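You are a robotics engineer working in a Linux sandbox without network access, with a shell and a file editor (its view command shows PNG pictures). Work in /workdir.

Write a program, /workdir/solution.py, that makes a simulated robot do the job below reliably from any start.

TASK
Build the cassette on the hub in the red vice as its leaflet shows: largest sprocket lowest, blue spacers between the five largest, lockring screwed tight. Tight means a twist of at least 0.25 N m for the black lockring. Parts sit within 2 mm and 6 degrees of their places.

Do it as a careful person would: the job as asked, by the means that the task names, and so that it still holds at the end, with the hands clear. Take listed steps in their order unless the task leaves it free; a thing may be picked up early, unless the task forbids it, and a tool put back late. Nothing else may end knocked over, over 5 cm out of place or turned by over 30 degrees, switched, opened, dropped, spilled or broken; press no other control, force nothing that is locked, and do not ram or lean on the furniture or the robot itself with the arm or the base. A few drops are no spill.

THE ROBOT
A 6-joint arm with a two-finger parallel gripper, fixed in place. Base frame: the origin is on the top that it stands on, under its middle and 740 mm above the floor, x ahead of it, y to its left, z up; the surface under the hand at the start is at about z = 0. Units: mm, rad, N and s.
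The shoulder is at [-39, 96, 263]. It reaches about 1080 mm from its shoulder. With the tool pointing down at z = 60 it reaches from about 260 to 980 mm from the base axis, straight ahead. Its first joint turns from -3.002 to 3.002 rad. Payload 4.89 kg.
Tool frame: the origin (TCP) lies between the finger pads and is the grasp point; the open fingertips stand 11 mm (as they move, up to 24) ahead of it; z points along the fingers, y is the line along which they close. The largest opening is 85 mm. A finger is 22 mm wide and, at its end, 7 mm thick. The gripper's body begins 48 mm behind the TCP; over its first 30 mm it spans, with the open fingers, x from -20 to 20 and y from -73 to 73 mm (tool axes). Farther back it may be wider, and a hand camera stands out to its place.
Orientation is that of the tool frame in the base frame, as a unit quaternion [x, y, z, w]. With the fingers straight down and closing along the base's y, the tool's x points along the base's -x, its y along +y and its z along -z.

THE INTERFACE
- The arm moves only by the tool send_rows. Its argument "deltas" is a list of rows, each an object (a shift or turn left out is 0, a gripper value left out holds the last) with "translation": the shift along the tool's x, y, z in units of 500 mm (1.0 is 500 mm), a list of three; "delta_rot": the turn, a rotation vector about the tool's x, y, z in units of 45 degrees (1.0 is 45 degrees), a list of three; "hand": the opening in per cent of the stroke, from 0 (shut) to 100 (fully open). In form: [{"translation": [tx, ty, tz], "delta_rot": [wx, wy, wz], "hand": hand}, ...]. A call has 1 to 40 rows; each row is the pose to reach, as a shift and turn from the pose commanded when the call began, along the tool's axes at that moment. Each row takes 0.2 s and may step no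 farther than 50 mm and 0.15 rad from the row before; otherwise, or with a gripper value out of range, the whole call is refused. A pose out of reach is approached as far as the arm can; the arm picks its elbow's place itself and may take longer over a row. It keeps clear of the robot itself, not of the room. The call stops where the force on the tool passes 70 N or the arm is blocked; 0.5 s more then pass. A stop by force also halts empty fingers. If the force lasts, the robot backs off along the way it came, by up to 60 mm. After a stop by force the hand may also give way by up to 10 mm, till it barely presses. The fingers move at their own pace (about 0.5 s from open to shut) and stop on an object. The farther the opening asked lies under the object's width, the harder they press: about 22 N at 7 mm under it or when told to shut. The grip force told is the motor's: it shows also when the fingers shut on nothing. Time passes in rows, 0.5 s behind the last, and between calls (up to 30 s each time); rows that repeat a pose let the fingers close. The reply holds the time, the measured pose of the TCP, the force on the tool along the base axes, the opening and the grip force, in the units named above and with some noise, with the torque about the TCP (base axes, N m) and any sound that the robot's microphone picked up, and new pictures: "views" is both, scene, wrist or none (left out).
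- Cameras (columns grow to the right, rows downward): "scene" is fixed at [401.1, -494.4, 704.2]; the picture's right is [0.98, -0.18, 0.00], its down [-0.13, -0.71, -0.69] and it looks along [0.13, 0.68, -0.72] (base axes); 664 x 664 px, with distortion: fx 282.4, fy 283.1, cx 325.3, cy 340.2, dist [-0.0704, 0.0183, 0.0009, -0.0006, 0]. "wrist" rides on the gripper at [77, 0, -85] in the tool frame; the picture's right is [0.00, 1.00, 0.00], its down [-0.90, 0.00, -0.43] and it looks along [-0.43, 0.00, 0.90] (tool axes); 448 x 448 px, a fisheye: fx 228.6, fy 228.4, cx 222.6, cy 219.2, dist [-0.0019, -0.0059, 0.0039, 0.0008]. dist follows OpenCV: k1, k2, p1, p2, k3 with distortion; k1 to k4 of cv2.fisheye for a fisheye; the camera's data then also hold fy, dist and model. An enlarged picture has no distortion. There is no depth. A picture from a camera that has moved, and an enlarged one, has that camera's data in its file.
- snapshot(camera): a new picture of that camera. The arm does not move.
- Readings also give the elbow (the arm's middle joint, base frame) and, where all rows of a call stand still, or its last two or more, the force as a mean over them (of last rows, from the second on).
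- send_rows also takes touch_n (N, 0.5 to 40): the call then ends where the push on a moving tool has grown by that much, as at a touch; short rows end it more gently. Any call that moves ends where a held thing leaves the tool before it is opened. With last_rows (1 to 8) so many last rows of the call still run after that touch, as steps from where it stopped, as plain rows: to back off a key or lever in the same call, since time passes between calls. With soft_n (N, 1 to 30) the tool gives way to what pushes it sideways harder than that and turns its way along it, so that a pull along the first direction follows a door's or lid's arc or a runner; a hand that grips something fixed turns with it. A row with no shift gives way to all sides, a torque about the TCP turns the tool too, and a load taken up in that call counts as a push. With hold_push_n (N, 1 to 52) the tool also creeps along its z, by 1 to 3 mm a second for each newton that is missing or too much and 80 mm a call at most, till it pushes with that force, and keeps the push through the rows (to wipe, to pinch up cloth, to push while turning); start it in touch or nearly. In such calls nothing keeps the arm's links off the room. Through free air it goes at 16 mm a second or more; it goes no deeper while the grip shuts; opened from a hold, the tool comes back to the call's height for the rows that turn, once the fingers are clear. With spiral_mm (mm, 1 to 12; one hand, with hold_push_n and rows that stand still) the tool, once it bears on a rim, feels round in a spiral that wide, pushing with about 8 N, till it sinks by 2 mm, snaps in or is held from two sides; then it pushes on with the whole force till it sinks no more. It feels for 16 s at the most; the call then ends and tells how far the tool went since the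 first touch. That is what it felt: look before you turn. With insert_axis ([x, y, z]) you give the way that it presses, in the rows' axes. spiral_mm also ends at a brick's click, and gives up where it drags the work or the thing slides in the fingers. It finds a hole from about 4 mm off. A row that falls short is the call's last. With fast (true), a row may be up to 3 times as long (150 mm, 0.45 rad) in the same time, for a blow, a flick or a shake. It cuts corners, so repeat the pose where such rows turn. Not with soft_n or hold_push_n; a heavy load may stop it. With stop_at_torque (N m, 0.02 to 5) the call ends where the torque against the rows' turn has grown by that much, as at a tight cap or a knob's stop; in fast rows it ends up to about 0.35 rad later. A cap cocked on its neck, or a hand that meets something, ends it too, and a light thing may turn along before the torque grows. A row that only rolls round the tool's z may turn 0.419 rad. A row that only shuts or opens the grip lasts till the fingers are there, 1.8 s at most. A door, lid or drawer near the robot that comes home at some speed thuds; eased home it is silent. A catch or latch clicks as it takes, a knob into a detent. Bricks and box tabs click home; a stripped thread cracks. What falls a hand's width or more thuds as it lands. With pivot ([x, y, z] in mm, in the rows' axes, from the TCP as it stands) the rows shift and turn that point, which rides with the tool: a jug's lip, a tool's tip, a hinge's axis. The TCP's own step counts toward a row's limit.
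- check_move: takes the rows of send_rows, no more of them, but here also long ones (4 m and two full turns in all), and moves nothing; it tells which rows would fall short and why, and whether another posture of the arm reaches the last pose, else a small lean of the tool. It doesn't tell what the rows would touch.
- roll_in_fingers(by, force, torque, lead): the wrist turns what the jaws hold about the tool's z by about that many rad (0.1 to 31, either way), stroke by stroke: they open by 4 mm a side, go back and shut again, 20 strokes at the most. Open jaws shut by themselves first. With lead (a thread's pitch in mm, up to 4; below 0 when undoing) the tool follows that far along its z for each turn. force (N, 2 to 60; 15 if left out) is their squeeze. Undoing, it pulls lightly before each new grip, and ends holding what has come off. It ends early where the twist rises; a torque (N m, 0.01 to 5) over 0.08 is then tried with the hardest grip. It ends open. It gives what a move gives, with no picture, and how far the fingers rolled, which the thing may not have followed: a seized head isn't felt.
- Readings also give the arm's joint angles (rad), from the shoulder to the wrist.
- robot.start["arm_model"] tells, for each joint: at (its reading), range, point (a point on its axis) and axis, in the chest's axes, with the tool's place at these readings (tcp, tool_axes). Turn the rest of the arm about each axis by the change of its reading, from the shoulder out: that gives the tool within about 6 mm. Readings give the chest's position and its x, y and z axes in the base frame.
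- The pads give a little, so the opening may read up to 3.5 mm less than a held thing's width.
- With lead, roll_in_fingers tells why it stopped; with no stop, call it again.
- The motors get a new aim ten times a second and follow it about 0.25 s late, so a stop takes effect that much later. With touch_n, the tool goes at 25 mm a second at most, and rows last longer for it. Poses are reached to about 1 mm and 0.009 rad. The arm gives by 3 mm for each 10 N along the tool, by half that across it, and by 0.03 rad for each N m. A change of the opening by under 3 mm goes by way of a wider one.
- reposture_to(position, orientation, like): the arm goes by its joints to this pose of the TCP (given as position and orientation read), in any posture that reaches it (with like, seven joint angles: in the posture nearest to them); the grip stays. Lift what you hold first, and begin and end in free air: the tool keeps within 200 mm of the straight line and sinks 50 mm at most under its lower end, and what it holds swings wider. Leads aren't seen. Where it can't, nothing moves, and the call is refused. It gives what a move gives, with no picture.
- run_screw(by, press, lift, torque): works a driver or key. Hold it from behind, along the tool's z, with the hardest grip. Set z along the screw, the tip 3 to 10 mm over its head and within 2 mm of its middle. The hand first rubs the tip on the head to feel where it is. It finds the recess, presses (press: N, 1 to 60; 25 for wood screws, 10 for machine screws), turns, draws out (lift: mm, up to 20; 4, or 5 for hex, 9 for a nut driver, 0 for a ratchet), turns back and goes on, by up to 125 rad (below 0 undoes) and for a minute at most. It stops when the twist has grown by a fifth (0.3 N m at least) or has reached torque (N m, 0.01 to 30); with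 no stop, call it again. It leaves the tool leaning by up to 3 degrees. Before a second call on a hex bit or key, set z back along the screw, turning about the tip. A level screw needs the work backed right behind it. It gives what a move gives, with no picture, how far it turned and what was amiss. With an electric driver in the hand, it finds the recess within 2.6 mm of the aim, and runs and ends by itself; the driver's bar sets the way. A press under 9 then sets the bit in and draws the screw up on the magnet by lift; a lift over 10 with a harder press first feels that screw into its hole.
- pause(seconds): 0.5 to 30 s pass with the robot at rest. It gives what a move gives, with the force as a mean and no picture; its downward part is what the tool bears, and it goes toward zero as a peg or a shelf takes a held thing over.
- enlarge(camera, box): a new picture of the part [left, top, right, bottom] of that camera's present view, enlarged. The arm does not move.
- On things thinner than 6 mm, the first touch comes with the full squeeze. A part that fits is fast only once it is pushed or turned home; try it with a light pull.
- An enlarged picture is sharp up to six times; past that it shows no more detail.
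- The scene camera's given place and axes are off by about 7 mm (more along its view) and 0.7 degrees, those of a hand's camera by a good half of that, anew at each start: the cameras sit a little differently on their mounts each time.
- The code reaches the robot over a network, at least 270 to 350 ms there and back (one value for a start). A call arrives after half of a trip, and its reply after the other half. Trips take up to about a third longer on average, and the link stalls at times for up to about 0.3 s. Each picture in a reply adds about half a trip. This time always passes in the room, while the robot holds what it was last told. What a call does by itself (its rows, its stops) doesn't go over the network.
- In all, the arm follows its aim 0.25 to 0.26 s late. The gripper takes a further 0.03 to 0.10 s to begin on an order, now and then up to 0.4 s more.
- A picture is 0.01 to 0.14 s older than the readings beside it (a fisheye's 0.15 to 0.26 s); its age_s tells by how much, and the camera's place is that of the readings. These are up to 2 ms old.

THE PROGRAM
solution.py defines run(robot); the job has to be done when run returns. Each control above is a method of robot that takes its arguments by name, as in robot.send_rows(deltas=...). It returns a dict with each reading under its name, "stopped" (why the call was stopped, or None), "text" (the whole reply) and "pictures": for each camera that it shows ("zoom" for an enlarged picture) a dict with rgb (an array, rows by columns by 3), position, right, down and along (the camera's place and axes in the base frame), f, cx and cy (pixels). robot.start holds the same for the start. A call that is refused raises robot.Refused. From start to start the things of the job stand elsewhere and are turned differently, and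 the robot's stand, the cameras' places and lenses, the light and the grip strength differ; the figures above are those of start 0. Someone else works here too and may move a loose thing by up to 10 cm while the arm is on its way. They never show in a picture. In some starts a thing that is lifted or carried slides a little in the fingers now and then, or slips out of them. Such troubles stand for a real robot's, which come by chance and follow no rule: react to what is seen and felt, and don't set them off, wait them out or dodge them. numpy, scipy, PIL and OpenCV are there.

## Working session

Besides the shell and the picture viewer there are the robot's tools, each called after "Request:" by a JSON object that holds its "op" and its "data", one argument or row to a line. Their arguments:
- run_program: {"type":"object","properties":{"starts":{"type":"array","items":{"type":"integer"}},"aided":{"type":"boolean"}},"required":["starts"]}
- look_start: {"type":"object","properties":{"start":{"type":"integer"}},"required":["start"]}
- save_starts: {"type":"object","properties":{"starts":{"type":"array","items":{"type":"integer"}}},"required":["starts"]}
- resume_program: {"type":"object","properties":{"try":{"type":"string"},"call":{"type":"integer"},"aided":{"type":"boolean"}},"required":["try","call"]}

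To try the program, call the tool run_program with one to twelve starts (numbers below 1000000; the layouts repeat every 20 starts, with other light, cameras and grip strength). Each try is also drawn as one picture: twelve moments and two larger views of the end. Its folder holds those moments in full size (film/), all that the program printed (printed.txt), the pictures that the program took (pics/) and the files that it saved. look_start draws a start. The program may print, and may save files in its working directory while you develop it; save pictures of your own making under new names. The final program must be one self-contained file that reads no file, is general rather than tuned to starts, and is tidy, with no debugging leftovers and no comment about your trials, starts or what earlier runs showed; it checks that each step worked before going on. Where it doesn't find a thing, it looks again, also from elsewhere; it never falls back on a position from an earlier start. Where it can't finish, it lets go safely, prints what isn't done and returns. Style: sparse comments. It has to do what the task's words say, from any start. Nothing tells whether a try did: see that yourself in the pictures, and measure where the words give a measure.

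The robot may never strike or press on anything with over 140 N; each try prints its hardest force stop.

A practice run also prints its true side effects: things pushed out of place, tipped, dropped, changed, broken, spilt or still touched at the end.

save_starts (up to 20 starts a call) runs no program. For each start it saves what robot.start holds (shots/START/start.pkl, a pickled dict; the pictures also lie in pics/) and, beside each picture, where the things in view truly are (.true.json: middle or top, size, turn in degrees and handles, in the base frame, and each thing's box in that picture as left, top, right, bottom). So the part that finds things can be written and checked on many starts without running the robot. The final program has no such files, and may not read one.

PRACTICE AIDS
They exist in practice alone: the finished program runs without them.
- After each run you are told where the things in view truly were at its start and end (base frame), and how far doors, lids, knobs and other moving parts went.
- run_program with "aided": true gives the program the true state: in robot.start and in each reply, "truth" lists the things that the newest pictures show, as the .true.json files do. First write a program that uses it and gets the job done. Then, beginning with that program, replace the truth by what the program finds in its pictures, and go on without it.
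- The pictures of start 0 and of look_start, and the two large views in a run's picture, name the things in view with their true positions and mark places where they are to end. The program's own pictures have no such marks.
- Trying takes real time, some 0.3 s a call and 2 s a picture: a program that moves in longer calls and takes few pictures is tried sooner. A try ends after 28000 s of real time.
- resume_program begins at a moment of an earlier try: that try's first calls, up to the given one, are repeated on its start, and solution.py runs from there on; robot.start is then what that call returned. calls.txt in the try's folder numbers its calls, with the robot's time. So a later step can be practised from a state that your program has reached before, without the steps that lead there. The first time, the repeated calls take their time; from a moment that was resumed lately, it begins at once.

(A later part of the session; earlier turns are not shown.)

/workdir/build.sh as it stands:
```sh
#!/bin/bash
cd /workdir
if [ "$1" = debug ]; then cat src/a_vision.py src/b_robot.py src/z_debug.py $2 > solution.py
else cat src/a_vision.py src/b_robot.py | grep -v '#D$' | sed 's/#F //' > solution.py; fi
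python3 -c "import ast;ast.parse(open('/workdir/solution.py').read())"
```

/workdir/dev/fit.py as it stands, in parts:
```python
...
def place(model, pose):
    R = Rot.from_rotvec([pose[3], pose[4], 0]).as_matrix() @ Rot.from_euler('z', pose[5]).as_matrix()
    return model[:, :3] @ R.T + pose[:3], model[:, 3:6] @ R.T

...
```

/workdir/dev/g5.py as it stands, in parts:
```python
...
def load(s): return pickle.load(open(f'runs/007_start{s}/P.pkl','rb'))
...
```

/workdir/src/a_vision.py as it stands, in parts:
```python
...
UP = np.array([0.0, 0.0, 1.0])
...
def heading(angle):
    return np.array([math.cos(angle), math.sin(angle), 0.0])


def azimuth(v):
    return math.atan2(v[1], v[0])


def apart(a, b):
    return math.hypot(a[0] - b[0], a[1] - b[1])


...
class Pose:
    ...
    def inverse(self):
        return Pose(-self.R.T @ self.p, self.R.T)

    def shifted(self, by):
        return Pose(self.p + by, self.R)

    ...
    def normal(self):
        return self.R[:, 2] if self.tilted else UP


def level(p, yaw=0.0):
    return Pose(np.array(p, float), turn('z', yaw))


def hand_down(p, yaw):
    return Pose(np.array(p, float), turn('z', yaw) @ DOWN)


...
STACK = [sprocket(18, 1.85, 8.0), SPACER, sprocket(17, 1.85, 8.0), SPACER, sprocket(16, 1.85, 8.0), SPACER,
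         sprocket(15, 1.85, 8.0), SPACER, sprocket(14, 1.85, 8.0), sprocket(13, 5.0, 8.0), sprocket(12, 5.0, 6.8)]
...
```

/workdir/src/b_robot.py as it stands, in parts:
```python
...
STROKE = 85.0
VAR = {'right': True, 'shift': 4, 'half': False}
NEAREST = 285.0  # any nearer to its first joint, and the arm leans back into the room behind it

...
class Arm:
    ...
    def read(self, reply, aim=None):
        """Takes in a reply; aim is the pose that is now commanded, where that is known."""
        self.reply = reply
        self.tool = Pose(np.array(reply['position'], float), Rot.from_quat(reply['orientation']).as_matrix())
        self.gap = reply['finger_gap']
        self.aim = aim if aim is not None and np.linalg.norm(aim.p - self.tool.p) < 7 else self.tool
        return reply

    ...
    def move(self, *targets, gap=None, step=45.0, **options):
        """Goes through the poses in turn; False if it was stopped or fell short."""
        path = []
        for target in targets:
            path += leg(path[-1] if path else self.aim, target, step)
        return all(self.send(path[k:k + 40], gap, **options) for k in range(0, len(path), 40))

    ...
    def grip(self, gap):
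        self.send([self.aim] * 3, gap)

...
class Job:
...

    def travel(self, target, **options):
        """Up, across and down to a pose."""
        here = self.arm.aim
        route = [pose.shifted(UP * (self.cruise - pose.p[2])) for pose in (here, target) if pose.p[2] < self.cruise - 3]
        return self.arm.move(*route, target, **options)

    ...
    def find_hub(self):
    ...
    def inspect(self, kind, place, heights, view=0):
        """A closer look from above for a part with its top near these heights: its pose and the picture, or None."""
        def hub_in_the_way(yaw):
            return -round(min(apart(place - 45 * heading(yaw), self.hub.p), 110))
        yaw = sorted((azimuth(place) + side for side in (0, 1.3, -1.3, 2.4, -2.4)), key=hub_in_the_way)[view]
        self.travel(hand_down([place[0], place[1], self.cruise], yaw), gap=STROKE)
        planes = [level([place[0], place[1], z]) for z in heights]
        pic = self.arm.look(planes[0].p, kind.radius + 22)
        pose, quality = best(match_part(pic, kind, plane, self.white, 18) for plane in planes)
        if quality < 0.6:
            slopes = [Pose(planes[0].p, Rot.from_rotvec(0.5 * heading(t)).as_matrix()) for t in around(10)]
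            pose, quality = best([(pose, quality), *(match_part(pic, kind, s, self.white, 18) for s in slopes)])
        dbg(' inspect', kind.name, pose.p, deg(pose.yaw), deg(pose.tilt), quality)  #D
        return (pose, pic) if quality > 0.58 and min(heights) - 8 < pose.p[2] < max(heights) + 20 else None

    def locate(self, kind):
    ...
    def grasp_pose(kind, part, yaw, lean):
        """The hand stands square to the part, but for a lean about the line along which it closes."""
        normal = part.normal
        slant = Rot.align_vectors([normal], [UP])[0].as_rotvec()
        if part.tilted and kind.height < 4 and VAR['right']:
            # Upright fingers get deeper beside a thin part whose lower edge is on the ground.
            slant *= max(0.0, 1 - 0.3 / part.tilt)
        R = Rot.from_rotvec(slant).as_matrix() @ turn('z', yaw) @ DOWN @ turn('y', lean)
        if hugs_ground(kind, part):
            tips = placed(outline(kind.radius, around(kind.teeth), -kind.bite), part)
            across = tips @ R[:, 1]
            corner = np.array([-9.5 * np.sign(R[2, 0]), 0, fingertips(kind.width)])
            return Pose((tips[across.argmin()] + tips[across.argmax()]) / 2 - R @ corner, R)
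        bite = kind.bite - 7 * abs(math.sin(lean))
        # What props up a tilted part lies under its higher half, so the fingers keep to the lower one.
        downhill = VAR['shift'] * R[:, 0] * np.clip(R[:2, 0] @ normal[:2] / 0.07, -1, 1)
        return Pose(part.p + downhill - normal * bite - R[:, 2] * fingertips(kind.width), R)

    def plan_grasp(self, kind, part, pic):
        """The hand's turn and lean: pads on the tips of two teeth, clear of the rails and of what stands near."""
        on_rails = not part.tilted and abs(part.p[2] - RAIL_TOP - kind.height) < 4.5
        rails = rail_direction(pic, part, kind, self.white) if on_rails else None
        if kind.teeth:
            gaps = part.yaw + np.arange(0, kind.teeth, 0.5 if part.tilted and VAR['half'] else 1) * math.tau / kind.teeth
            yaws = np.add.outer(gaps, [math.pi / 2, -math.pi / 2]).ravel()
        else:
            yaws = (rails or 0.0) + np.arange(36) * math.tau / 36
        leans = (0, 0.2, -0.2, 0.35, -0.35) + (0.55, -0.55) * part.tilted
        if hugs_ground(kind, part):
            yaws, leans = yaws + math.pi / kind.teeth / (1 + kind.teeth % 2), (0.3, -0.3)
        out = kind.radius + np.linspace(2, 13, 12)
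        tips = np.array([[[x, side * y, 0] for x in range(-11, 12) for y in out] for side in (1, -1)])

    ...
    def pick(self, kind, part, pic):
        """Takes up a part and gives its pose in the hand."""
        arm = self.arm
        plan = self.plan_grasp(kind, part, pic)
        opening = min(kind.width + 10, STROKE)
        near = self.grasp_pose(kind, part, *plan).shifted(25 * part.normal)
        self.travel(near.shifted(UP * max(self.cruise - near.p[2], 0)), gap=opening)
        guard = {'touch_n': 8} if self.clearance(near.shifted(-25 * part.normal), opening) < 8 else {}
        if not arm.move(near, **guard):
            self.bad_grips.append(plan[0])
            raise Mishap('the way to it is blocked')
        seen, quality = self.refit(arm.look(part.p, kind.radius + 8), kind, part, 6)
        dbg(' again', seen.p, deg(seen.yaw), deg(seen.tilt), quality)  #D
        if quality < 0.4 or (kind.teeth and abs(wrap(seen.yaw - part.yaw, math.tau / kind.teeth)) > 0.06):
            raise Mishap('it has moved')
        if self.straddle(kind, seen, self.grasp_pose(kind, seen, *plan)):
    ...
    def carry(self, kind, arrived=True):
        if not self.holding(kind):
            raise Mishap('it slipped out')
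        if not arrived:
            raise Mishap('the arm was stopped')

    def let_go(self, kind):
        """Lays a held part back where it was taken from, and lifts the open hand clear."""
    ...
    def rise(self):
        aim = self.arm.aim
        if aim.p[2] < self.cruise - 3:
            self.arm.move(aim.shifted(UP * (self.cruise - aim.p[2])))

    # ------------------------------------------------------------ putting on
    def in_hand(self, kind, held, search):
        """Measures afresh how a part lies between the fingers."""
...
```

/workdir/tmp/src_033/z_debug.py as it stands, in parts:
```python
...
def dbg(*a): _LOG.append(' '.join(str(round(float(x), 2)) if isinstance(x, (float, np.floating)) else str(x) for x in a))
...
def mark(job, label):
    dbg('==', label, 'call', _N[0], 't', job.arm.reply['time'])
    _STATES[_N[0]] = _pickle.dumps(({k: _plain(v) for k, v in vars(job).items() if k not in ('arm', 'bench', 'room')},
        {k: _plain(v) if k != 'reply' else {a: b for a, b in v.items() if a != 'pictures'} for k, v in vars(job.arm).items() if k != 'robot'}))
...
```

Request:
{"op": "run_program", "data": {
  "starts": [0,1,2,3,4,8,9,11]
}}

```text
start 0: the program ran to its end; ended at 361 s after 219 calls; force stops 0; side effects: none; picture: runs/034_start0/film.png
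truly, at the start (base frame, mm): eighteen-tooth sprocket middle [396.0, 68.0, 15.0], turned -13.0 degrees; sprocket spacer middle [789.0, 268.0, 15.0], turned -3.0 degrees; seventeen-tooth sprocket middle [420.0, 170.0, 15.0], turned -13.0 degrees; sprocket spacer middle [866.0, 119.0, 15.0], turned -3.0 degrees; sixteen-tooth sprocket middle [444.0, 270.0, 15.0], turned -13.0 degrees; sprocket spacer middle [870.0, 194.0, 15.0], turned -3.0 degrees; fifteen-tooth sprocket middle [493.0, 45.0, 15.0], turned -13.0 degrees; sprocket spacer middle [874.0, 268.0, 15.0], turned -3.0 degrees; fourteen-tooth sprocket middle [517.0, 147.0, 15.0], turned -13.0 degrees; thirteen-tooth sprocket middle [541.0, 247.0, 16.0], turned -13.0 degrees; twelve-tooth sprocket middle [781.0, 133.0, 16.0], turned -3.0 degrees; black lockring middle [755.0, 385.0, 7.0], turned 18.0 degrees; leaflet middle [75.0, 542.0, 133.0], turned 0.0 degrees; ball ring middle [280.0, 348.0, 8.0], turned 0.0 degrees; leaflet middle [551.0, 533.0, 133.0], turned 1.0 degrees; large ball cage middle [185.0, 383.0, 3.0], turned 0.0 degrees
truly, at the end (base frame, mm): eighteen-tooth sprocket middle [650.0, 257.0, 119.0], turned 0.0 degrees; sprocket spacer middle [790.0, 268.0, 15.0], turned -3.0 degrees; seventeen-tooth sprocket middle [398.0, 174.0, 12.0], turned -13.0 degrees; sprocket spacer middle [845.0, 120.0, 13.0], turned -7.0 degrees; sixteen-tooth sprocket middle [444.0, 270.0, 15.0], turned -13.0 degrees; sprocket spacer middle [650.0, 258.0, 121.0], turned -50.0 degrees; fifteen-tooth sprocket middle [493.0, 45.0, 15.0], turned -13.0 degrees; sprocket spacer middle [875.0, 269.0, 15.0], turned -3.0 degrees; fourteen-tooth sprocket middle [518.0, 147.0, 15.0], turned -13.0 degrees; thirteen-tooth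 sprocket middle [541.0, 247.0, 16.0], turned -13.0 degrees; twelve-tooth sprocket middle [782.0, 134.0, 16.0], turned -3.0 degrees; black lockring middle [755.0, 385.0, 7.0], turned 18.0 degrees; sprocket rest middle [469.0, 159.0, 7.0], turned -13.0 degrees; planet cage middle [280.0, 168.0, 14.0], turned 0.0 degrees; gear ring middle [280.0, 258.0, 15.0], turned 0.0 degrees; ball ring middle [280.0, 348.0, 8.0], turned 0.0 degrees
Trying the 18-tooth sprocket again: it slipped out.
Trying the spacer again: it slipped out.
Trying the spacer again: it slipped out.
Trying the 17-tooth sprocket again: it slipped out.
Trying the 17-tooth sprocket again: the fingers did not get hold of it.
Trying the 17-tooth sprocket again: the fingers did not get hold of it.
Trying the 17-tooth sprocket again: the fingers did not get hold of it.
Trying the 17-tooth sprocket again: the fingers did not get hold of it.
Trying the 17-tooth sprocket again: the fingers did not get hold of it.
Trying the 17-tooth sprocket again: the fingers did not get hold of it.
Trying the 17-tooth sprocket again: the fingers did not get hold of it.
Stopped: the 17-tooth sprocket could not be fitted. Not fitted: 17-tooth sprocket, spacer, 16-tooth sprocket, spacer, 15-tooth sprocket, spacer, 14-tooth sprocket, 13-tooth sprocket, 12-tooth sprocket, lockring

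start 1: the program ran to its end; ended at 309 s after 190 calls; force stops 0; side effects: none; picture: runs/034_start1/film.png
truly, at the start (base frame, mm): eighteen-tooth sprocket middle [204.0, 382.0, 15.0], turned 44.0 degrees; sprocket spacer middle [371.0, 753.0, 15.0], turned 46.0 degrees; seventeen-tooth sprocket middle [131.0, 458.0, 15.0], turned 44.0 degrees; sprocket spacer middle [534.0, 713.0, 15.0], turned 46.0 degrees; sixteen-tooth sprocket middle [61.0, 532.0, 15.0], turned 44.0 degrees; sprocket spacer middle [480.0, 765.0, 15.0], turned 46.0 degrees; fifteen-tooth sprocket middle [276.0, 450.0, 15.0], turned 44.0 degrees; sprocket spacer middle [426.0, 817.0, 15.0], turned 46.0 degrees; fourteen-tooth sprocket middle [204.0, 527.0, 15.0], turned 44.0 degrees; thirteen-tooth sprocket middle [133.0, 601.0, 16.0], turned 44.0 degrees; twelve-tooth sprocket middle [468.0, 659.0, 16.0], turned 46.0 degrees; black lockring middle [273.0, 748.0, 7.0], turned 42.0 degrees; sprocket rest middle [168.0, 492.0, 7.0], turned 44.0 degrees; gear ring middle [15.0, 380.0, 15.0], turned 45.0 degrees; planet cage middle [79.0, 316.0, 14.0], turned 45.0 degrees; ball ring middle [-49.0, 444.0, 8.0], turned 45.0 degrees
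truly, at the end (base frame, mm): eighteen-tooth sprocket middle [277.0, 642.0, 119.0], turned 45.0 degrees; sprocket spacer middle [369.0, 754.0, 15.0], turned 46.0 degrees; seventeen-tooth sprocket middle [116.0, 444.0, 12.0], turned 44.0 degrees; sprocket spacer middle [276.0, 642.0, 121.0], turned 56.0 degrees; sixteen-tooth sprocket middle [61.0, 533.0, 15.0], turned 44.0 degrees; sprocket spacer middle [479.0, 766.0, 15.0], turned 46.0 degrees; fifteen-tooth sprocket middle [277.0, 451.0, 15.0], turned 44.0 degrees; sprocket spacer middle [424.0, 818.0, 15.0], turned 46.0 degrees; fourteen-tooth sprocket middle [204.0, 527.0, 15.0], turned 44.0 degrees; thirteen-tooth sprocket middle [133.0, 602.0, 16.0], turned 44.0 degrees; twelve-tooth sprocket middle [467.0, 660.0, 16.0], turned 46.0 degrees; black lockring middle [273.0, 748.0, 7.0], turned 42.0 degrees; sprocket rest middle [168.0, 492.0, 7.0], turned 44.0 degrees; gear ring middle [15.0, 380.0, 15.0], turned 45.0 degrees; planet cage middle [79.0, 316.0, 14.0], turned 45.0 degrees; ball ring middle [-49.0, 444.0, 8.0], turned 45.0 degrees
Trying the 18-tooth sprocket again: it slipped out.
Trying the spacer again: it slipped out.
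Trying the 17-tooth sprocket again: it slipped out.
Trying the 17-tooth sprocket again: the fingers did not get hold of it.
Trying the 17-tooth sprocket again: the fingers did not get hold of it.
Trying the 17-tooth sprocket again: the fingers did not get hold of it.
Trying the 17-tooth sprocket again: the fingers did not get hold of it.
Trying the 17-tooth sprocket again: the fingers did not get hold of it.
Trying the 17-tooth sprocket again: the fingers did not get hold of it.
Trying the 17-tooth sprocket again: the fingers did not get hold of it.
Stopped: the 17-tooth sprocket could not be fitted. Not fitted: 17-tooth sprocket, spacer, 16-tooth sprocket, spacer, 15-tooth sprocket, spacer, 14-tooth sprocket, 13-tooth sprocket, 12-tooth sprocket, lockring

start 2: the program ran to its end; ended at 325 s after 196 calls; force stops 0; side effects: none; picture: runs/034_start2/film.png
truly, at the start (base frame, mm): eighteen-tooth sprocket middle [249.0, 405.0, 15.0], turned 45.0 degrees; sprocket spacer middle [383.0, 676.0, 15.0], turned 18.0 degrees; seventeen-tooth sprocket middle [174.0, 479.0, 15.0], turned 45.0 degrees; sprocket spacer middle [509.0, 565.0, 15.0], turned 18.0 degrees; sixteen-tooth sprocket middle [101.0, 551.0, 15.0], turned 45.0 degrees; sprocket spacer middle [486.0, 636.0, 15.0], turned 18.0 degrees; fifteen-tooth sprocket middle [319.0, 476.0, 15.0], turned 45.0 degrees; sprocket spacer middle [462.0, 707.0, 15.0], turned 18.0 degrees; fourteen-tooth sprocket middle [245.0, 550.0, 15.0], turned 45.0 degrees; thirteen-tooth sprocket middle [171.0, 622.0, 16.0], turned 45.0 degrees; twelve-tooth sprocket middle [425.0, 547.0, 16.0], turned 18.0 degrees; black lockring middle [324.0, 764.0, 7.0], turned 107.0 degrees; sprocket rest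 middle [210.0, 514.0, 7.0], turned 45.0 degrees; spacer rest middle [445.0, 623.0, 7.0], turned 18.0 degrees; gear ring middle [15.0, 380.0, 15.0], turned 45.0 degrees; planet cage middle [79.0, 316.0, 14.0], turned 45.0 degrees
truly, at the end (base frame, mm): eighteen-tooth sprocket middle [276.0, 642.0, 119.0], turned 47.0 degrees; sprocket spacer middle [383.0, 676.0, 15.0], turned 18.0 degrees; seventeen-tooth sprocket middle [159.0, 462.0, 12.0], turned 46.0 degrees; sprocket spacer middle [509.0, 565.0, 15.0], turned 18.0 degrees; sixteen-tooth sprocket middle [100.0, 549.0, 15.0], turned 46.0 degrees; fifteen-tooth sprocket middle [319.0, 475.0, 15.0], turned 46.0 degrees; sprocket spacer middle [462.0, 707.0, 15.0], turned 18.0 degrees; fourteen-tooth sprocket middle [244.0, 548.0, 15.0], turned 46.0 degrees; thirteen-tooth sprocket middle [170.0, 620.0, 16.0], turned 46.0 degrees; twelve-tooth sprocket middle [426.0, 547.0, 16.0], turned 18.0 degrees; black lockring middle [324.0, 764.0, 7.0], turned 107.0 degrees; sprocket rest middle [209.0, 512.0, 7.0], turned 46.0 degrees; gear ring middle [15.0, 380.0, 15.0], turned 45.0 degrees; planet cage middle [79.0, 316.0, 14.0], turned 45.0 degrees; ball ring middle [-49.0, 444.0, 8.0], turned 45.0 degrees; splined driver middle [-33.0, 294.0, 15.0], turned 45.0 degrees
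Trying the 18-tooth sprocket again: it slipped out.
Trying the spacer again: it slipped out.
Trying the 17-tooth sprocket again: it slipped out.
Trying the 17-tooth sprocket again: the fingers did not get hold of it.
Trying the 17-tooth sprocket again: the fingers did not get hold of it.
Trying the 17-tooth sprocket again: the fingers did not get hold of it.
Trying the 17-tooth sprocket again: the fingers did not get hold of it.
Trying the 17-tooth sprocket again: the fingers did not get hold of it.
Trying the 17-tooth sprocket again: the fingers did not get hold of it.
Trying the 17-tooth sprocket again: the fingers did not get hold of it.
Stopped: the 17-tooth sprocket could not be fitted. Not fitted: 17-tooth sprocket, spacer, 16-tooth sprocket, spacer, 15-tooth sprocket, spacer, 14-tooth sprocket, 13-tooth sprocket, 12-tooth sprocket, lockring

start 3: the program ran to its end; ended at 295 s after 192 calls; force stops 0; side effects: none; picture: runs/034_start3/film.png
truly, at the start (base frame, mm): eighteen-tooth sprocket middle [380.0, 107.0, 15.0], turned -1.0 degrees; sprocket spacer middle [742.0, 321.0, 16.0], turned 8.0 degrees; seventeen-tooth sprocket middle [381.0, 212.0, 15.0], turned -1.0 degrees; sprocket spacer middle [847.0, 190.0, 16.0], turned 8.0 degrees; sixteen-tooth sprocket middle [383.0, 315.0, 15.0], turned -1.0 degrees; sprocket spacer middle [836.0, 264.0, 16.0], turned 8.0 degrees; fifteen-tooth sprocket middle [480.0, 106.0, 15.0], turned -1.0 degrees; sprocket spacer middle [825.0, 338.0, 16.0], turned 8.0 degrees; fourteen-tooth sprocket middle [481.0, 211.0, 15.0], turned -1.0 degrees; thirteen-tooth sprocket middle [483.0, 314.0, 16.0], turned -1.0 degrees; twelve-tooth sprocket middle [761.0, 187.0, 16.0], turned 8.0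 degrees; black lockring middle [659.0, 393.0, 7.0], turned 27.0 degrees
truly, at the end (base frame, mm): eighteen-tooth sprocket middle [600.0, 308.0, 119.0], turned 0.0 degrees; sprocket spacer middle [742.0, 321.0, 16.0], turned 8.0 degrees; seventeen-tooth sprocket middle [354.0, 213.0, 11.0], turned -1.0 degrees; sprocket spacer middle [600.0, 308.0, 122.0], turned 26.0 degrees; sixteen-tooth sprocket middle [380.0, 316.0, 15.0], turned -1.0 degrees; sprocket spacer middle [836.0, 264.0, 16.0], turned 8.0 degrees; fifteen-tooth sprocket middle [474.0, 105.0, 15.0], turned -1.0 degrees; sprocket spacer middle [825.0, 338.0, 16.0], turned 8.0 degrees; fourteen-tooth sprocket middle [478.0, 211.0, 15.0], turned -1.0 degrees; thirteen-tooth sprocket middle [480.0, 314.0, 16.0], turned -1.0 degrees; twelve-tooth sprocket middle [762.0, 187.0, 16.0], turned 8.0 degrees; black lockring middle [659.0, 393.0, 7.0], turned 27.0 degrees; sprocket rest middle [428.0, 212.0, 7.0], turned -1.0 degrees; planet cage middle [230.0, 218.0, 14.0], turned 0.0 degrees; gear ring middle [230.0, 308.0, 15.0], turned 0.0 degrees; ball ring middle [230.0, 398.0, 8.0], turned 0.0 degrees
Trying the 18-tooth sprocket again: it slipped out.
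Trying the spacer again: it slipped out.
Trying the 17-tooth sprocket again: it slipped out.
Trying the 17-tooth sprocket again: the fingers did not get hold of it.
Trying the 17-tooth sprocket again: the fingers did not get hold of it.
Trying the 17-tooth sprocket again: the fingers did not get hold of it.
Trying the 17-tooth sprocket again: the fingers did not get hold of it.
Trying the 17-tooth sprocket again: the fingers did not get hold of it.
Trying the 17-tooth sprocket again: the fingers did not get hold of it.
Trying the 17-tooth sprocket again: the fingers did not get hold of it.
Stopped: the 17-tooth sprocket could not be fitted. Not fitted: 17-tooth sprocket, spacer, 16-tooth sprocket, spacer, 15-tooth sprocket, spacer, 14-tooth sprocket, 13-tooth sprocket, 12-tooth sprocket, lockring

start 4: the program ran to its end; ended at 309 s after 195 calls; force stops 0; side effects: none; picture: runs/034_start4/film.png
truly, at the start (base frame, mm): eighteen-tooth sprocket middle [318.0, 403.0, 15.0], turned 67.0 degrees; sprocket spacer middle [382.0, 718.0, 15.0], turned 23.0 degrees; seventeen-tooth sprocket middle [222.0, 445.0, 15.0], turned 67.0 degrees; sprocket spacer middle [516.0, 618.0, 15.0], turned 23.0 degrees; sixteen-tooth sprocket middle [127.0, 485.0, 15.0], turned 67.0 degrees; sprocket spacer middle [487.0, 687.0, 15.0], turned 23.0 degrees; fifteen-tooth sprocket middle [357.0, 495.0, 15.0], turned 67.0 degrees; sprocket spacer middle [458.0, 756.0, 15.0], turned 23.0 degrees; fourteen-tooth sprocket middle [261.0, 537.0, 15.0], turned 67.0 degrees; thirteen-tooth sprocket middle [166.0, 577.0, 16.0], turned 67.0 degrees; twelve-tooth sprocket middle [434.0, 594.0, 16.0], turned 23.0 degrees; black lockring middle [315.0, 822.0,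 7.0], turned -50.0 degrees
truly, at the end (base frame, mm): eighteen-tooth sprocket middle [277.0, 642.0, 119.0], turned 46.0 degrees; sprocket spacer middle [381.0, 720.0, 15.0], turned 23.0 degrees; seventeen-tooth sprocket middle [212.0, 421.0, 12.0], turned 68.0 degrees; sprocket spacer middle [276.0, 642.0, 121.0], turned 70.0 degrees; sixteen-tooth sprocket middle [126.0, 481.0, 15.0], turned 67.0 degrees; sprocket spacer middle [487.0, 688.0, 15.0], turned 23.0 degrees; fifteen-tooth sprocket middle [357.0, 494.0, 15.0], turned 68.0 degrees; sprocket spacer middle [458.0, 757.0, 15.0], turned 23.0 degrees; fourteen-tooth sprocket middle [260.0, 534.0, 15.0], turned 68.0 degrees; thirteen-tooth sprocket middle [165.0, 573.0, 16.0], turned 67.0 degrees; twelve-tooth sprocket middle [434.0, 596.0, 16.0], turned 23.0 degrees; black lockring middle [315.0, 822.0, 7.0], turned -50.0 degrees; sprocket rest middle [241.0, 488.0, 7.0], turned 68.0 degrees; planet cage middle [79.0, 316.0, 14.0], turned 45.0 degrees; gear ring middle [15.0, 380.0, 15.0], turned 45.0 degrees; ball ring middle [-49.0, 444.0, 8.0], turned 45.0 degrees
Trying the 18-tooth sprocket again: it slipped out.
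Trying the spacer again: it slipped out.
Trying the 17-tooth sprocket again: it slipped out.
Trying the 17-tooth sprocket again: the fingers did not get hold of it.
Trying the 17-tooth sprocket again: the fingers did not get hold of it.
Trying the 17-tooth sprocket again: the fingers did not get hold of it.
Trying the 17-tooth sprocket again: the fingers did not get hold of it.
Trying the 17-tooth sprocket again: the fingers did not get hold of it.
Trying the 17-tooth sprocket again: the fingers did not get hold of it.
Trying the 17-tooth sprocket again: the fingers did not get hold of it.
Stopped: the 17-tooth sprocket could not be fitted. Not fitted: 17-tooth sprocket, spacer, 16-tooth sprocket, spacer, 15-tooth sprocket, spacer, 14-tooth sprocket, 13-tooth sprocket, 12-tooth sprocket, lockring

start 8: the program ran to its end; ended at 359 s after 211 calls; force stops 0; side effects: none; picture: runs/034_start8/film.png
truly, at the start (base frame, mm): eighteen-tooth sprocket middle [431.0, 27.0, 15.0], turned 27.0 degrees; sprocket spacer middle [746.0, 269.0, 16.0], turned -16.0 degrees; seventeen-tooth sprocket middle [383.0, 120.0, 15.0], turned 27.0 degrees; sprocket spacer middle [789.0, 107.0, 16.0], turned -16.0 degrees; sixteen-tooth sprocket middle [336.0, 212.0, 15.0], turned 27.0 degrees; sprocket spacer middle [809.0, 179.0, 16.0], turned -16.0 degrees; fifteen-tooth sprocket middle [520.0, 72.0, 15.0], turned 27.0 degrees; sprocket spacer middle [829.0, 251.0, 16.0], turned -16.0 degrees; fourteen-tooth sprocket middle [472.0, 166.0, 15.0], turned 27.0 degrees; thirteen-tooth sprocket middle [425.0, 258.0, 16.0], turned 27.0 degrees; twelve-tooth sprocket middle [710.0, 139.0, 16.0], turned -16.0 degrees; black lockring middle [717.0, 359.0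, 7.0], turned 15.0 degrees; sprocket rest middle [427.0, 143.0, 7.0], turned 27.0 degrees; gear ring middle [229.0, 258.0, 15.0], turned 0.0 degrees; planet cage middle [229.0, 168.0, 14.0], turned 0.0 degrees
truly, at the end (base frame, mm): eighteen-tooth sprocket middle [599.0, 258.0, 119.0], turned 1.0 degrees; sprocket spacer middle [746.0, 269.0, 16.0], turned -16.0 degrees; seventeen-tooth sprocket middle [363.0, 111.0, 12.0], turned 28.0 degrees; sprocket spacer middle [599.0, 258.0, 122.0], turned 21.0 degrees; sixteen-tooth sprocket middle [336.0, 212.0, 15.0], turned 27.0 degrees; sprocket spacer middle [809.0, 179.0, 16.0], turned -16.0 degrees; fifteen-tooth sprocket middle [519.0, 72.0, 15.0], turned 27.0 degrees; sprocket spacer middle [830.0, 251.0, 16.0], turned -16.0 degrees; fourteen-tooth sprocket middle [472.0, 166.0, 15.0], turned 27.0 degrees; thirteen-tooth sprocket middle [425.0, 258.0, 16.0], turned 27.0 degrees; twelve-tooth sprocket middle [710.0, 139.0, 16.0], turned -16.0 degrees; black lockring middle [717.0, 359.0, 7.0], turned 15.0 degrees; sprocket rest middle [427.0, 143.0, 7.0], turned 27.0 degrees; planet cage middle [229.0, 168.0, 14.0], turned 0.0 degrees; gear ring middle [229.0, 258.0, 15.0], turned 0.0 degrees; cage cover middle [134.0, 153.0, 3.0], turned 0.0 degrees
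Trying the 18-tooth sprocket again: it slipped out.
Trying the spacer again: it slipped out.
Trying the 17-tooth sprocket again: it slipped out.
Trying the 17-tooth sprocket again: the fingers did not get hold of it.
Trying the 17-tooth sprocket again: the fingers did not get hold of it.
Trying the 17-tooth sprocket again: the fingers did not get hold of it.
Trying the 17-tooth sprocket again: the fingers did not get hold of it.
Trying the 17-tooth sprocket again: the fingers did not get hold of it.
Trying the 17-tooth sprocket again: the fingers did not get hold of it.
Trying the 17-tooth sprocket again: the fingers did not get hold of it.
Stopped: the 17-tooth sprocket could not be fitted. Not fitted: 17-tooth sprocket, spacer, 16-tooth sprocket, spacer, 15-tooth sprocket, spacer, 14-tooth sprocket, 13-tooth sprocket, 12-tooth sprocket, lockring

start 9: the program ran to its end; ended at 263 s after 145 calls; force stops 0; side effects: none; picture: runs/034_start9/film.png
truly, at the start (base frame, mm): eighteen-tooth sprocket middle [278.0, 225.0, 15.0], turned -23.0 degrees; sprocket spacer middle [670.0, 267.0, 15.0], turned 9.0 degrees; seventeen-tooth sprocket middle [319.0, 322.0, 15.0], turned -23.0 degrees; sprocket spacer middle [776.0, 137.0, 15.0], turned 9.0 degrees; sixteen-tooth sprocket middle [359.0, 417.0, 15.0], turned -23.0 degrees; sprocket spacer middle [764.0, 211.0, 15.0], turned 9.0 degrees; fifteen-tooth sprocket middle [370.0, 186.0, 15.0], turned -23.0 degrees; sprocket spacer middle [753.0, 285.0, 15.0], turned 9.0 degrees; fourteen-tooth sprocket middle [411.0, 283.0, 15.0], turned -23.0 degrees; thirteen-tooth sprocket middle [451.0, 377.0, 16.0], turned -23.0 degrees; twelve-tooth sprocket middle [690.0, 134.0, 16.0], turned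 9.0 degrees; black lockring middle [688.0, 447.0, 7.0], turned 16.0 degrees
truly, at the end (base frame, mm): eighteen-tooth sprocket middle [243.0, 247.0, 9.0], turned -26.0 degrees; sprocket spacer middle [670.0, 267.0, 15.0], turned 9.0 degrees; seventeen-tooth sprocket middle [319.0, 322.0, 15.0], turned -23.0 degrees; sprocket spacer middle [776.0, 137.0, 15.0], turned 9.0 degrees; sixteen-tooth sprocket middle [359.0, 417.0, 15.0], turned -23.0 degrees; sprocket spacer middle [764.0, 211.0, 15.0], turned 9.0 degrees; fifteen-tooth sprocket middle [370.0, 186.0, 15.0], turned -23.0 degrees; sprocket spacer middle [753.0, 285.0, 15.0], turned 9.0 degrees; fourteen-tooth sprocket middle [411.0, 283.0, 15.0], turned -23.0 degrees; thirteen-tooth sprocket middle [451.0, 377.0, 16.0], turned -23.0 degrees; twelve-tooth sprocket middle [690.0, 134.0, 16.0], turned 9.0 degrees; black lockring middle [688.0, 447.0, 7.0], turned 16.0 degrees; gear ring middle [179.0, 309.0, 15.0], turned 0.0 degrees; planet cage middle [179.0, 218.0, 14.0], turned 0.0 degrees; sprocket rest middle [365.0, 302.0, 7.0], turned -23.0 degrees; splined driver middle [85.0, 281.0, 15.0], turned 0.0 degrees
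Trying the 18-tooth sprocket again: it slipped out.
Trying the 18-tooth sprocket again: the arm was stopped.
Trying the 18-tooth sprocket again: the arm was stopped.
Trying the 18-tooth sprocket again: the arm was stopped.
Trying the 18-tooth sprocket again: the fingers did not get hold of it.
Trying the 18-tooth sprocket again: the fingers did not get hold of it.
Trying the 18-tooth sprocket again: the fingers did not get hold of it.
Trying the 18-tooth sprocket again: the fingers did not get hold of it.
Stopped: the 18-tooth sprocket could not be fitted. Not fitted: 18-tooth sprocket, spacer, 17-tooth sprocket, spacer, 16-tooth sprocket, spacer, 15-tooth sprocket, spacer, 14-tooth sprocket, 13-tooth sprocket, 12-tooth sprocket, lockring

start 11: the program ran to its end; ended at 97 s after 63 calls; force stops 0; side effects: none; picture: runs/034_start11/film.png
truly, at the start (base frame, mm): eighteen-tooth sprocket middle [349.0, 146.0, 15.0], turned 3.0 degrees; sprocket spacer middle [780.0, 269.0, 16.0], turned -35.0 degrees; seventeen-tooth sprocket middle [343.0, 251.0, 15.0], turned 3.0 degrees; sprocket spacer middle [768.0, 102.0, 16.0], turned -35.0 degrees; sixteen-tooth sprocket middle [337.0, 354.0, 15.0], turned 3.0 degrees; sprocket spacer middle [811.0, 163.0, 16.0], turned -35.0 degrees; fifteen-tooth sprocket middle [449.0, 152.0, 15.0], turned 3.0 degrees; sprocket spacer middle [853.0, 225.0, 16.0], turned -35.0 degrees; fourteen-tooth sprocket middle [443.0, 256.0, 15.0], turned 3.0 degrees; thirteen-tooth sprocket middle [437.0, 359.0, 16.0], turned 3.0 degrees; twelve-tooth sprocket middle [704.0, 158.0, 16.0], turned -35.0 degrees; black lockring middle [674.0, 383.0, 7.0], turned 162.0 degrees; leaflet middle [25.0, 542.0, 133.0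], turned 0.0 degrees
truly, at the end (base frame, mm): eighteen-tooth sprocket middle [312.0, 145.0, 9.0], turned 3.0 degrees; sprocket spacer middle [780.0, 269.0, 16.0], turned -35.0 degrees; seventeen-tooth sprocket middle [343.0, 251.0, 15.0], turned 3.0 degrees; sprocket spacer middle [768.0, 102.0, 16.0], turned -35.0 degrees; sixteen-tooth sprocket middle [337.0, 354.0, 15.0], turned 3.0 degrees; sprocket spacer middle [811.0, 163.0, 16.0], turned -35.0 degrees; fifteen-tooth sprocket middle [449.0, 152.0, 15.0], turned 3.0 degrees; sprocket spacer middle [853.0, 225.0, 16.0], turned -35.0 degrees; fourteen-tooth sprocket middle [443.0, 256.0, 15.0], turned 3.0 degrees; thirteen-tooth sprocket middle [437.0, 359.0, 16.0], turned 3.0 degrees; twelve-tooth sprocket middle [704.0, 158.0, 16.0], turned -35.0 degrees; black lockring middle [674.0, 383.0, 7.0], turned 162.0 degrees; planet cage middle [230.0, 168.0, 14.0], turned 0.0 degrees; gear ring middle [230.0, 258.0, 15.0], turned 0.0 degrees; sprocket rest middle [393.0, 254.0, 7.0], turned 3.0 degrees; cage cover middle [135.0, 153.0, 3.0], turned 0.0 degrees
Trying the 18-tooth sprocket again: it slipped out.
Stopped: the 18-tooth sprocket is out of reach. Not fitted: 18-tooth sprocket, spacer, 17-tooth sprocket, spacer, 16-tooth sprocket, spacer, 15-tooth sprocket, spacer, 14-tooth sprocket, 13-tooth sprocket, 12-tooth sprocket, lockring
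```

```bash
cd /workdir && cat > dev/tilt.sh <<'E'
#!/bin/bash
cd /workdir
for d in runs/$1_*; do echo "## $d"; awk '/^==/{k=$2} /SABOTAGE/{printf "\n%s V%s by %.0f:", substr(k,1,2),$2,$3; s=k} /^==/&&$2!=s{s=""} /plan/{l=$3;yw=$2} /again/{split($0,x,/[][]/); split(x[2],c," "); z=c[3]; split(x[3],e," "); t=e[2]} /down \[/{split($0,y,/[][]/); split(y[2],m," "); w=m[3]} /gripped/&&s{printf "\n   z%.1f t%s yaw%d l%s dn%s gap%.1f F%s", z,t,yw%180,l,w,$2-$3,$4} /in hand/&&s{split($0,u,/[][]/); n=split(u[5],v," "); printf " (t%s q%s)", v[2], v[5]} / shut /&&s{printf " S%s/%s",$2,$3} /felt/&&s{printf " felt"} /pressed/&&s{printf " P"} /seated/&&s&&$NF<160{printf " seat%s",$2} /MISHAP/&&s{printf " <%s %s>",$3,$4}' $d/log.txt; echo; done
E
chmod +x dev/tilt.sh; dev/tilt.sh 034 | cut -c1-130 | head -75
```

```text
## runs/034_start0

18 V0 by 39: <slipped out>
   z10.5 t13.4 yaw-23 l0.2 dn1.91 gap-0.2 F13.0 S-0.19/21.2 (t2.6 q0.8) (t0.2 q0.86) felt P
sp V0 by 22: <slipped out>
   z15.1 t15.7 yaw170 l0 dn-2.88 gap-2.9 F6.3 <slipped out>
   z18.1 t0.5 yaw66 l0 dn-0.24 gap-1.6 F21.2 (t0.9 q0.54) (t0.4 q0.56) felt seat-1.05
17 V1 by 24: <slipped out>
   z13.2 t18.3 yaw172 l0 dn-6.29 gap6.6 F0.1 <fingers did>
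   z13.4 t18.4 yaw172 l0 dn-6.07 gap6.0 F0.0 <fingers did>
   z13.3 t18.5 yaw-39 l0 dn-6.02 gap6.3 F0.1 <fingers did>
   z13.0 t18.3 yaw23 l0 dn-6.16 gap6.2 F0.0 <fingers did>
   z13.1 t18.3 yaw55 l0 dn-5.86 gap6.2 F0.1 <fingers did>
   z13.2 t18.3 yaw172 l0 dn-6.07 gap6.1 F0.0 <fingers did>
   z13.3 t18.4 yaw-39 l0 dn-6.1 gap6.2 F0.1 <fingers did>
## runs/034_start1

18 V0 by 39: <slipped out>
   z10.5 t13.7 yaw53 l0 dn-0.23 gap0.5 F18.4 S0.41/35.8 (t1.8 q0.89) (t0.0 q0.94)
sp V0 by 22: <slipped out>
   z14.8 t12.5 yaw60 l0 dn-3.69 gap0.0 F21.4 S0.04/36.3 (t3.8 q0.63) (t0.5 q0.66) seat-0.47
17 V1 by 24: <slipped out>
   z13.1 t18.9 yaw49 l0 dn-6.07 gap6.5 F0.1 <fingers did>
   z12.9 t19.0 yaw17 l0 dn-6.34 gap6.5 F0.0 <fingers did>
   z13.2 t18.9 yaw49 l0 dn-6.12 gap6.4 F0.0 <fingers did>
   z13.1 t18.8 yaw80 l0 dn-5.45 gap6.3 F0.0 <fingers did>
   z13.1 t19.0 yaw17 l0 dn-6.04 gap6.6 F0.0 <fingers did>
   z13.2 t18.9 yaw49 l0 dn-6.25 gap6.5 F0.1 <fingers did>
   z13.0 t18.9 yaw155 l0 dn-5.41 gap6.3 F0.1 <fingers did>
## runs/034_start11

18 V0 by 39: <slipped out>
## runs/034_start2

18 V0 by 39: <slipped out>
   z10.0 t13.1 yaw55 l0 dn-1. gap0.4 F13.0 S0.11/22.2 (t0.7 q0.91) (t0.1 q0.95) felt (t5.8 q0.96)
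sp V0 by 22: <slipped out>
   z14.9 t15.7 yaw20 l0 dn-1.91 gap-1.6 F11.1 S-1.56/21.8 (t3.4 q0.58) (t0.1 q0.59) seat-0.12
17 V1 by 24: <slipped out>
   z13.4 t19.2 yaw50 l0 dn-5.72 gap6.1 F0.2 <fingers did>
   z13.2 t19.2 yaw19 l0 dn-6.03 gap5.9 F0.1 <fingers did>
   z13.1 t19.1 yaw50 l0 dn-6.38 gap6.1 F0.0 <fingers did>
   z13.0 t19.0 yaw114 l0 dn-5.69 gap6.2 F0.1 <fingers did>
   z13.2 t19.1 yaw156 l0 dn-5.19 gap-5.2 F2.3 <fingers did>
   z13.1 t18.9 yaw82 l0 dn-5.63 gap6.1 F0.1 <fingers did>
   z13.0 t18.9 yaw18 l0 dn-6.42 gap6.1 F0.0 <fingers did>
## runs/034_start3

18 V0 by 39: <slipped out>
   z10.2 t13.1 yaw9 l0.2 dn1.79 gap0.1 F22.3 S0.11/22.0 (t0.3 q0.84) (t0.4 q0.87) seat-0.45
sp V0 by 22: <slipped out>
   z14.5 t14.9 yaw10 l0 dn-2.38 gap-1.8 F13.7 S-1.76/22.7 (t0.3 q0.57) (t0.1 q0.61) seat-0.17
17 V1 by 24: <slipped out>
   z12.6 t18.3 yaw4 l0 dn-6.96 gap6.1 F0.1 <fingers did>
   z12.7 t18.2 yaw-27 l0 dn-7.03 gap6.2 F0.0 <fingers did>
   z12.3 t18.2 yaw4 l0 dn-7.34 gap6.0 F0.1 <fingers did>
   z12.9 t18.3 yaw78 l0 dn2.07 gap-5.2 F1.5 <fingers did>
   z12.6 t17.7 yaw36 l0 dn-6.91 gap6.6 F0.0 <fingers did>
   z12.2 t17.7 yaw-27 l0 dn-7.17 gap6.6 F0.1 <fingers did>
   z12.4 t17.8 yaw110 l0 dn-6.69 gap6.4 F0.1 <fingers did>
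## runs/034_start4

18 V0 by 39: <slipped out>
   z10.8 t14.1 yaw56 l0 dn-0.1 gap0.0 F14.3 S0.01/24.1 (t0.3 q0.89) (t0.1 q0.94)
sp V0 by 22: <slipped out>
   z14.6 t15.3 yaw20 l0 dn-2.33 gap-0.9 F14.7 S-0.86/23.8 (t0.8 q0.56) (t1.1 q0.6) seat-0.43
17 V1 by 24: <slipped out>
   z13.8 t19.9 yaw72 l0 dn-5.55 gap6.3 F0.1 <fingers did>
   z13.7 t19.9 yaw40 l0 dn-5.69 gap6.1 F0.1 <fingers did>
   z13.9 t19.9 yaw72 l0 dn-5.59 gap6.0 F0.1 <fingers did>
   z13.8 t19.8 yaw135 l0 dn-4.24 gap-5.5 F1.6 <fingers did>
   z13.5 t19.4 yaw-1 l0 dn-4.84 gap-5.0 F2.4 <fingers did>
   z13.4 t19.3 yaw104 l0 dn-5.18 gap-4.8 F2.7 <fingers did>
   z12.9 t18.1 yaw41 l0 dn-6.52 gap6.0 F0.2 <fingers did>
## runs/034_start8
```

```bash
cd /workdir && awk '/SABOTAGE/{f=1} f' runs/034_start9/log.txt | cut -c1-150 | head -24; python3 - <<'E'
import pickle
for s in (9,11,0):
    d=pickle.load(open(f'/workdir/shots/{s}/start.pkl','rb')); m=d['arm_model']; print(m['point'][0], m['point'][-2:], m['tcp'])
E
```

```text
SABOTAGE 0 38.87
MISHAP it slipped out
== 18-tooth sprocket call 48 t 90.8 [pic 15]
 inspect 18-tooth sprocket [245.06 238.6   11.24] -22.9 13.8 0.96
 plan -32.9 0 rails None merit -15.5 clear 214.91
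   stopped: None [236.7 242.4 206.3] [0.7, 0.6, 0.3] [pic 16]
 again [244.78 239.08  10.55] -22.9 13.9 1.0
   stopped: stopped in row 6: the force on the tool changed by as much a [241.3 242.7  16.8] [-0.5, -0.9, 1.1]
 down [-0.72  1.43 -0.25] False
 gripped 73.9 73.99 15.1 [-3.78 -1.15  9.69] [-0.4, -0.4, 3.0]
 shut -0.09 21.7
   stopped: None [239.2 239.9 195.6] [-0.2, 0.7, 0.5]
MISHAP the arm was stopped
   stopped: None [239.4 240.2 195.7] [0.5, 0.3, -0.3]
   stopped: None [238.  242.4 196.1] [-0.1, -0.1, 0.2]
== 18-tooth sprocket call 66 t 129.1
   stopped: None [238.1 242.4 197.1] [0.5, 0.7, 0.0] [pic 17]
 inspect 18-tooth sprocket [245.54 240.46  10.75] -22.4 14.1 1.0
 plan -32.4 0 rails None merit -23.74 clear 214.93
   stopped: None [238.1 242.4 197. ] [0.1, 0.3, -0.3] [pic 18]
 again [245.52 240.39  10.46] -22.3 13.9 1.0
   stopped: stopped in row 7: the force on the tool changed by as much a [241.8 243.7  16.8] [-0.6, 1.0, 0.9]
 down [-0.73  1.08 -0.36] False
 gripped 74.0 73.99 13.6 [-3.14 -0.23  9.34] [-2.7, 1.6, 15.5]
[60.0, 0.0, 0.0] [[382.7, 1.2, 417.8], [473.9, -40.0, 317.8]] [473.9, -40.0, 175.8]
[60.0, 0.0, 0.0] [[170.0, 429.9, 410.1], [222.9, 514.7, 310.1]] [222.9, 514.7, 168.0]
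[60.0, 0.0, 0.0] [[236.2, 375.9, 387.3], [305.5, 447.9, 287.3]] [305.5, 447.9, 145.3]
```

```bash
cd /workdir && python3 - <<'E'
p='/workdir/src/b_robot.py'; s=open(p).read()
def rep(a,b):
    global s
    assert s.count(a)==1,(s.count(a),a); s=s.replace(a,b)
rep("VAR = {'right': True, 'shift': 4, 'half': False}\n","VAR = {'right': 0.3, 'shift': 7.5}\n")
rep("        if part.tilted and kind.height < 4 and VAR['right']:","        if part.tilted and kind.height < 4:")
rep("1 - 0.3 / part.tilt","1 - VAR['right'] / part.tilt")
rep("        downhill = VAR['shift'] * R[:, 0] * np.clip(R[:2, 0] @ normal[:2] / 0.07, -1, 1)\n",
"        downhill = VAR['shift'] * np.clip(R[:2, 0] @ normal[:2] / 0.07, -1, 1) * np.cross(R[:, 1], -normal)\n")
rep("""        if kind.teeth:
            gaps = part.yaw + np.arange(0, kind.teeth, 0.5 if part.tilted and VAR['half'] else 1) * math.tau / kind.teeth
""","""        if part.tilted:
            yaws = azimuth(part.normal) + np.arange(36) * math.tau / 36
        elif kind.teeth:
            gaps = part.yaw + np.arange(kind.teeth) * math.tau / kind.teeth
""")
rep("""    def travel(self, target, **options):
        \"\"\"Up, across and down to a pose.\"\"\"
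        here = self.arm.aim
        route = [pose.shifted(UP * (self.cruise - pose.p[2])) for pose in (here, target) if pose.p[2] < self.cruise - 3]
""","""    def overhead(self, pose):
        \"\"\"A pose raised to the cruising height, where the arm needs more room from its foot.\"\"\"
        out = max(NEAREST + 30 - apart(pose.p, self.arm.foot), 0) * heading(azimuth(pose.p - self.arm.foot))
        return pose.shifted(out + UP * max(self.cruise - pose.p[2], 0))

    def travel(self, target, **options):
        \"\"\"Up, across and down to a pose.\"\"\"
        route = [self.overhead(pose) for pose in (self.arm.aim, target) if pose.p[2] < self.cruise - 3]
""")
rep("        self.travel(hand_down([place[0], place[1], self.cruise], yaw), gap=STROKE)\n","        self.travel(self.overhead(hand_down(place, yaw)), gap=STROKE)\n")
rep("        self.travel(near.shifted(UP * max(self.cruise - near.p[2], 0)), gap=opening)\n","        self.travel(self.overhead(near), gap=opening)\n")
rep("""        aim = self.arm.aim
        if aim.p[2] < self.cruise - 3:
            self.arm.move(aim.shifted(UP * (self.cruise - aim.p[2])))
""","""        if self.arm.aim.p[2] < self.cruise - 3:
            self.arm.move(self.overhead(self.arm.aim))
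""")
open(p,'w').write(s)
E
cat > tmp/x5.py <<'E'

# dev only: lay parts down off their rails, pick them up again and put them back
VARIANTS = [dict(right=0.3, shift=7.5), dict(right=0.3, shift=7.5), dict(right=0.2, shift=7.5)]
_rd = rail_direction
_LAST = [None]
def rail_direction(*a):
    _LAST[0] = _rd(*a)
    return _LAST[0]
def _build(self):
    self.find_hub()
    arm = self.arm
    rng = np.random.default_rng(int(self.hub.p[0] * 1e4))
    for n in (0, 1, 2, 4, 6, 3, 8, 9, 10):
        kind = STACK[n]
        mark(self, kind.name)
        try:
            self.bad_grips = []
            part, pic = self.locate(kind)
            _LAST[0] = None
            held = self.pick(kind, part, pic)
            if _LAST[0] is None:
                self.let_go(kind); continue
            across = heading(_LAST[0] + math.pi / 2) * rng.choice([-1, 1])
            if across @ (part.p - self.hub.p) < 0 and apart(part.p, self.hub.p) < 150: across = -across
            by = rng.uniform(13, kind.radius + 4)
            if apart(part.p + by * across, arm.foot) < 295: across = -across
            v = rng.integers(len(VARIANTS)); VAR.update(VARIANTS[v])
            dbg('SABOTAGE', v, by)
            arm.move(arm.aim.shifted(by * across), step=10)
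            arm.move(arm.aim.shifted(-5 * UP), step=2, touch_n=3)
            arm.grip(min(kind.width + 8, STROKE))
            self.taken = None
            self.seen.append((kind, 3.0, part.p + by * across))
            self.rise()
            for _ in range(4):
                try:
                    p2, pic = self.locate(kind)
                    held = self.pick(kind, p2, pic)
                    self.rise(); self.carry(kind)
                    held = self.in_hand(kind, held, 10)
                    pose = level(part.p + 8 * UP, (arm.tool * held).yaw) * held.inverse()
                    self.travel(pose.shifted(20 * UP)); arm.move(pose.shifted(-8 * UP), step=3, touch_n=3)
                    arm.grip(min(kind.width + 8, STROKE)); self.taken = None; self.rise()
                    break
                except Mishap as m:
                    dbg('MISHAP', m); self.let_go(kind)
        except (Trouble, Mishap) as m:
            dbg('MISHAP TROUBLE', m); self.let_go(kind)
Job.build = _build
E
./build.sh debug tmp/x5.py
```

```text
(no output)
```

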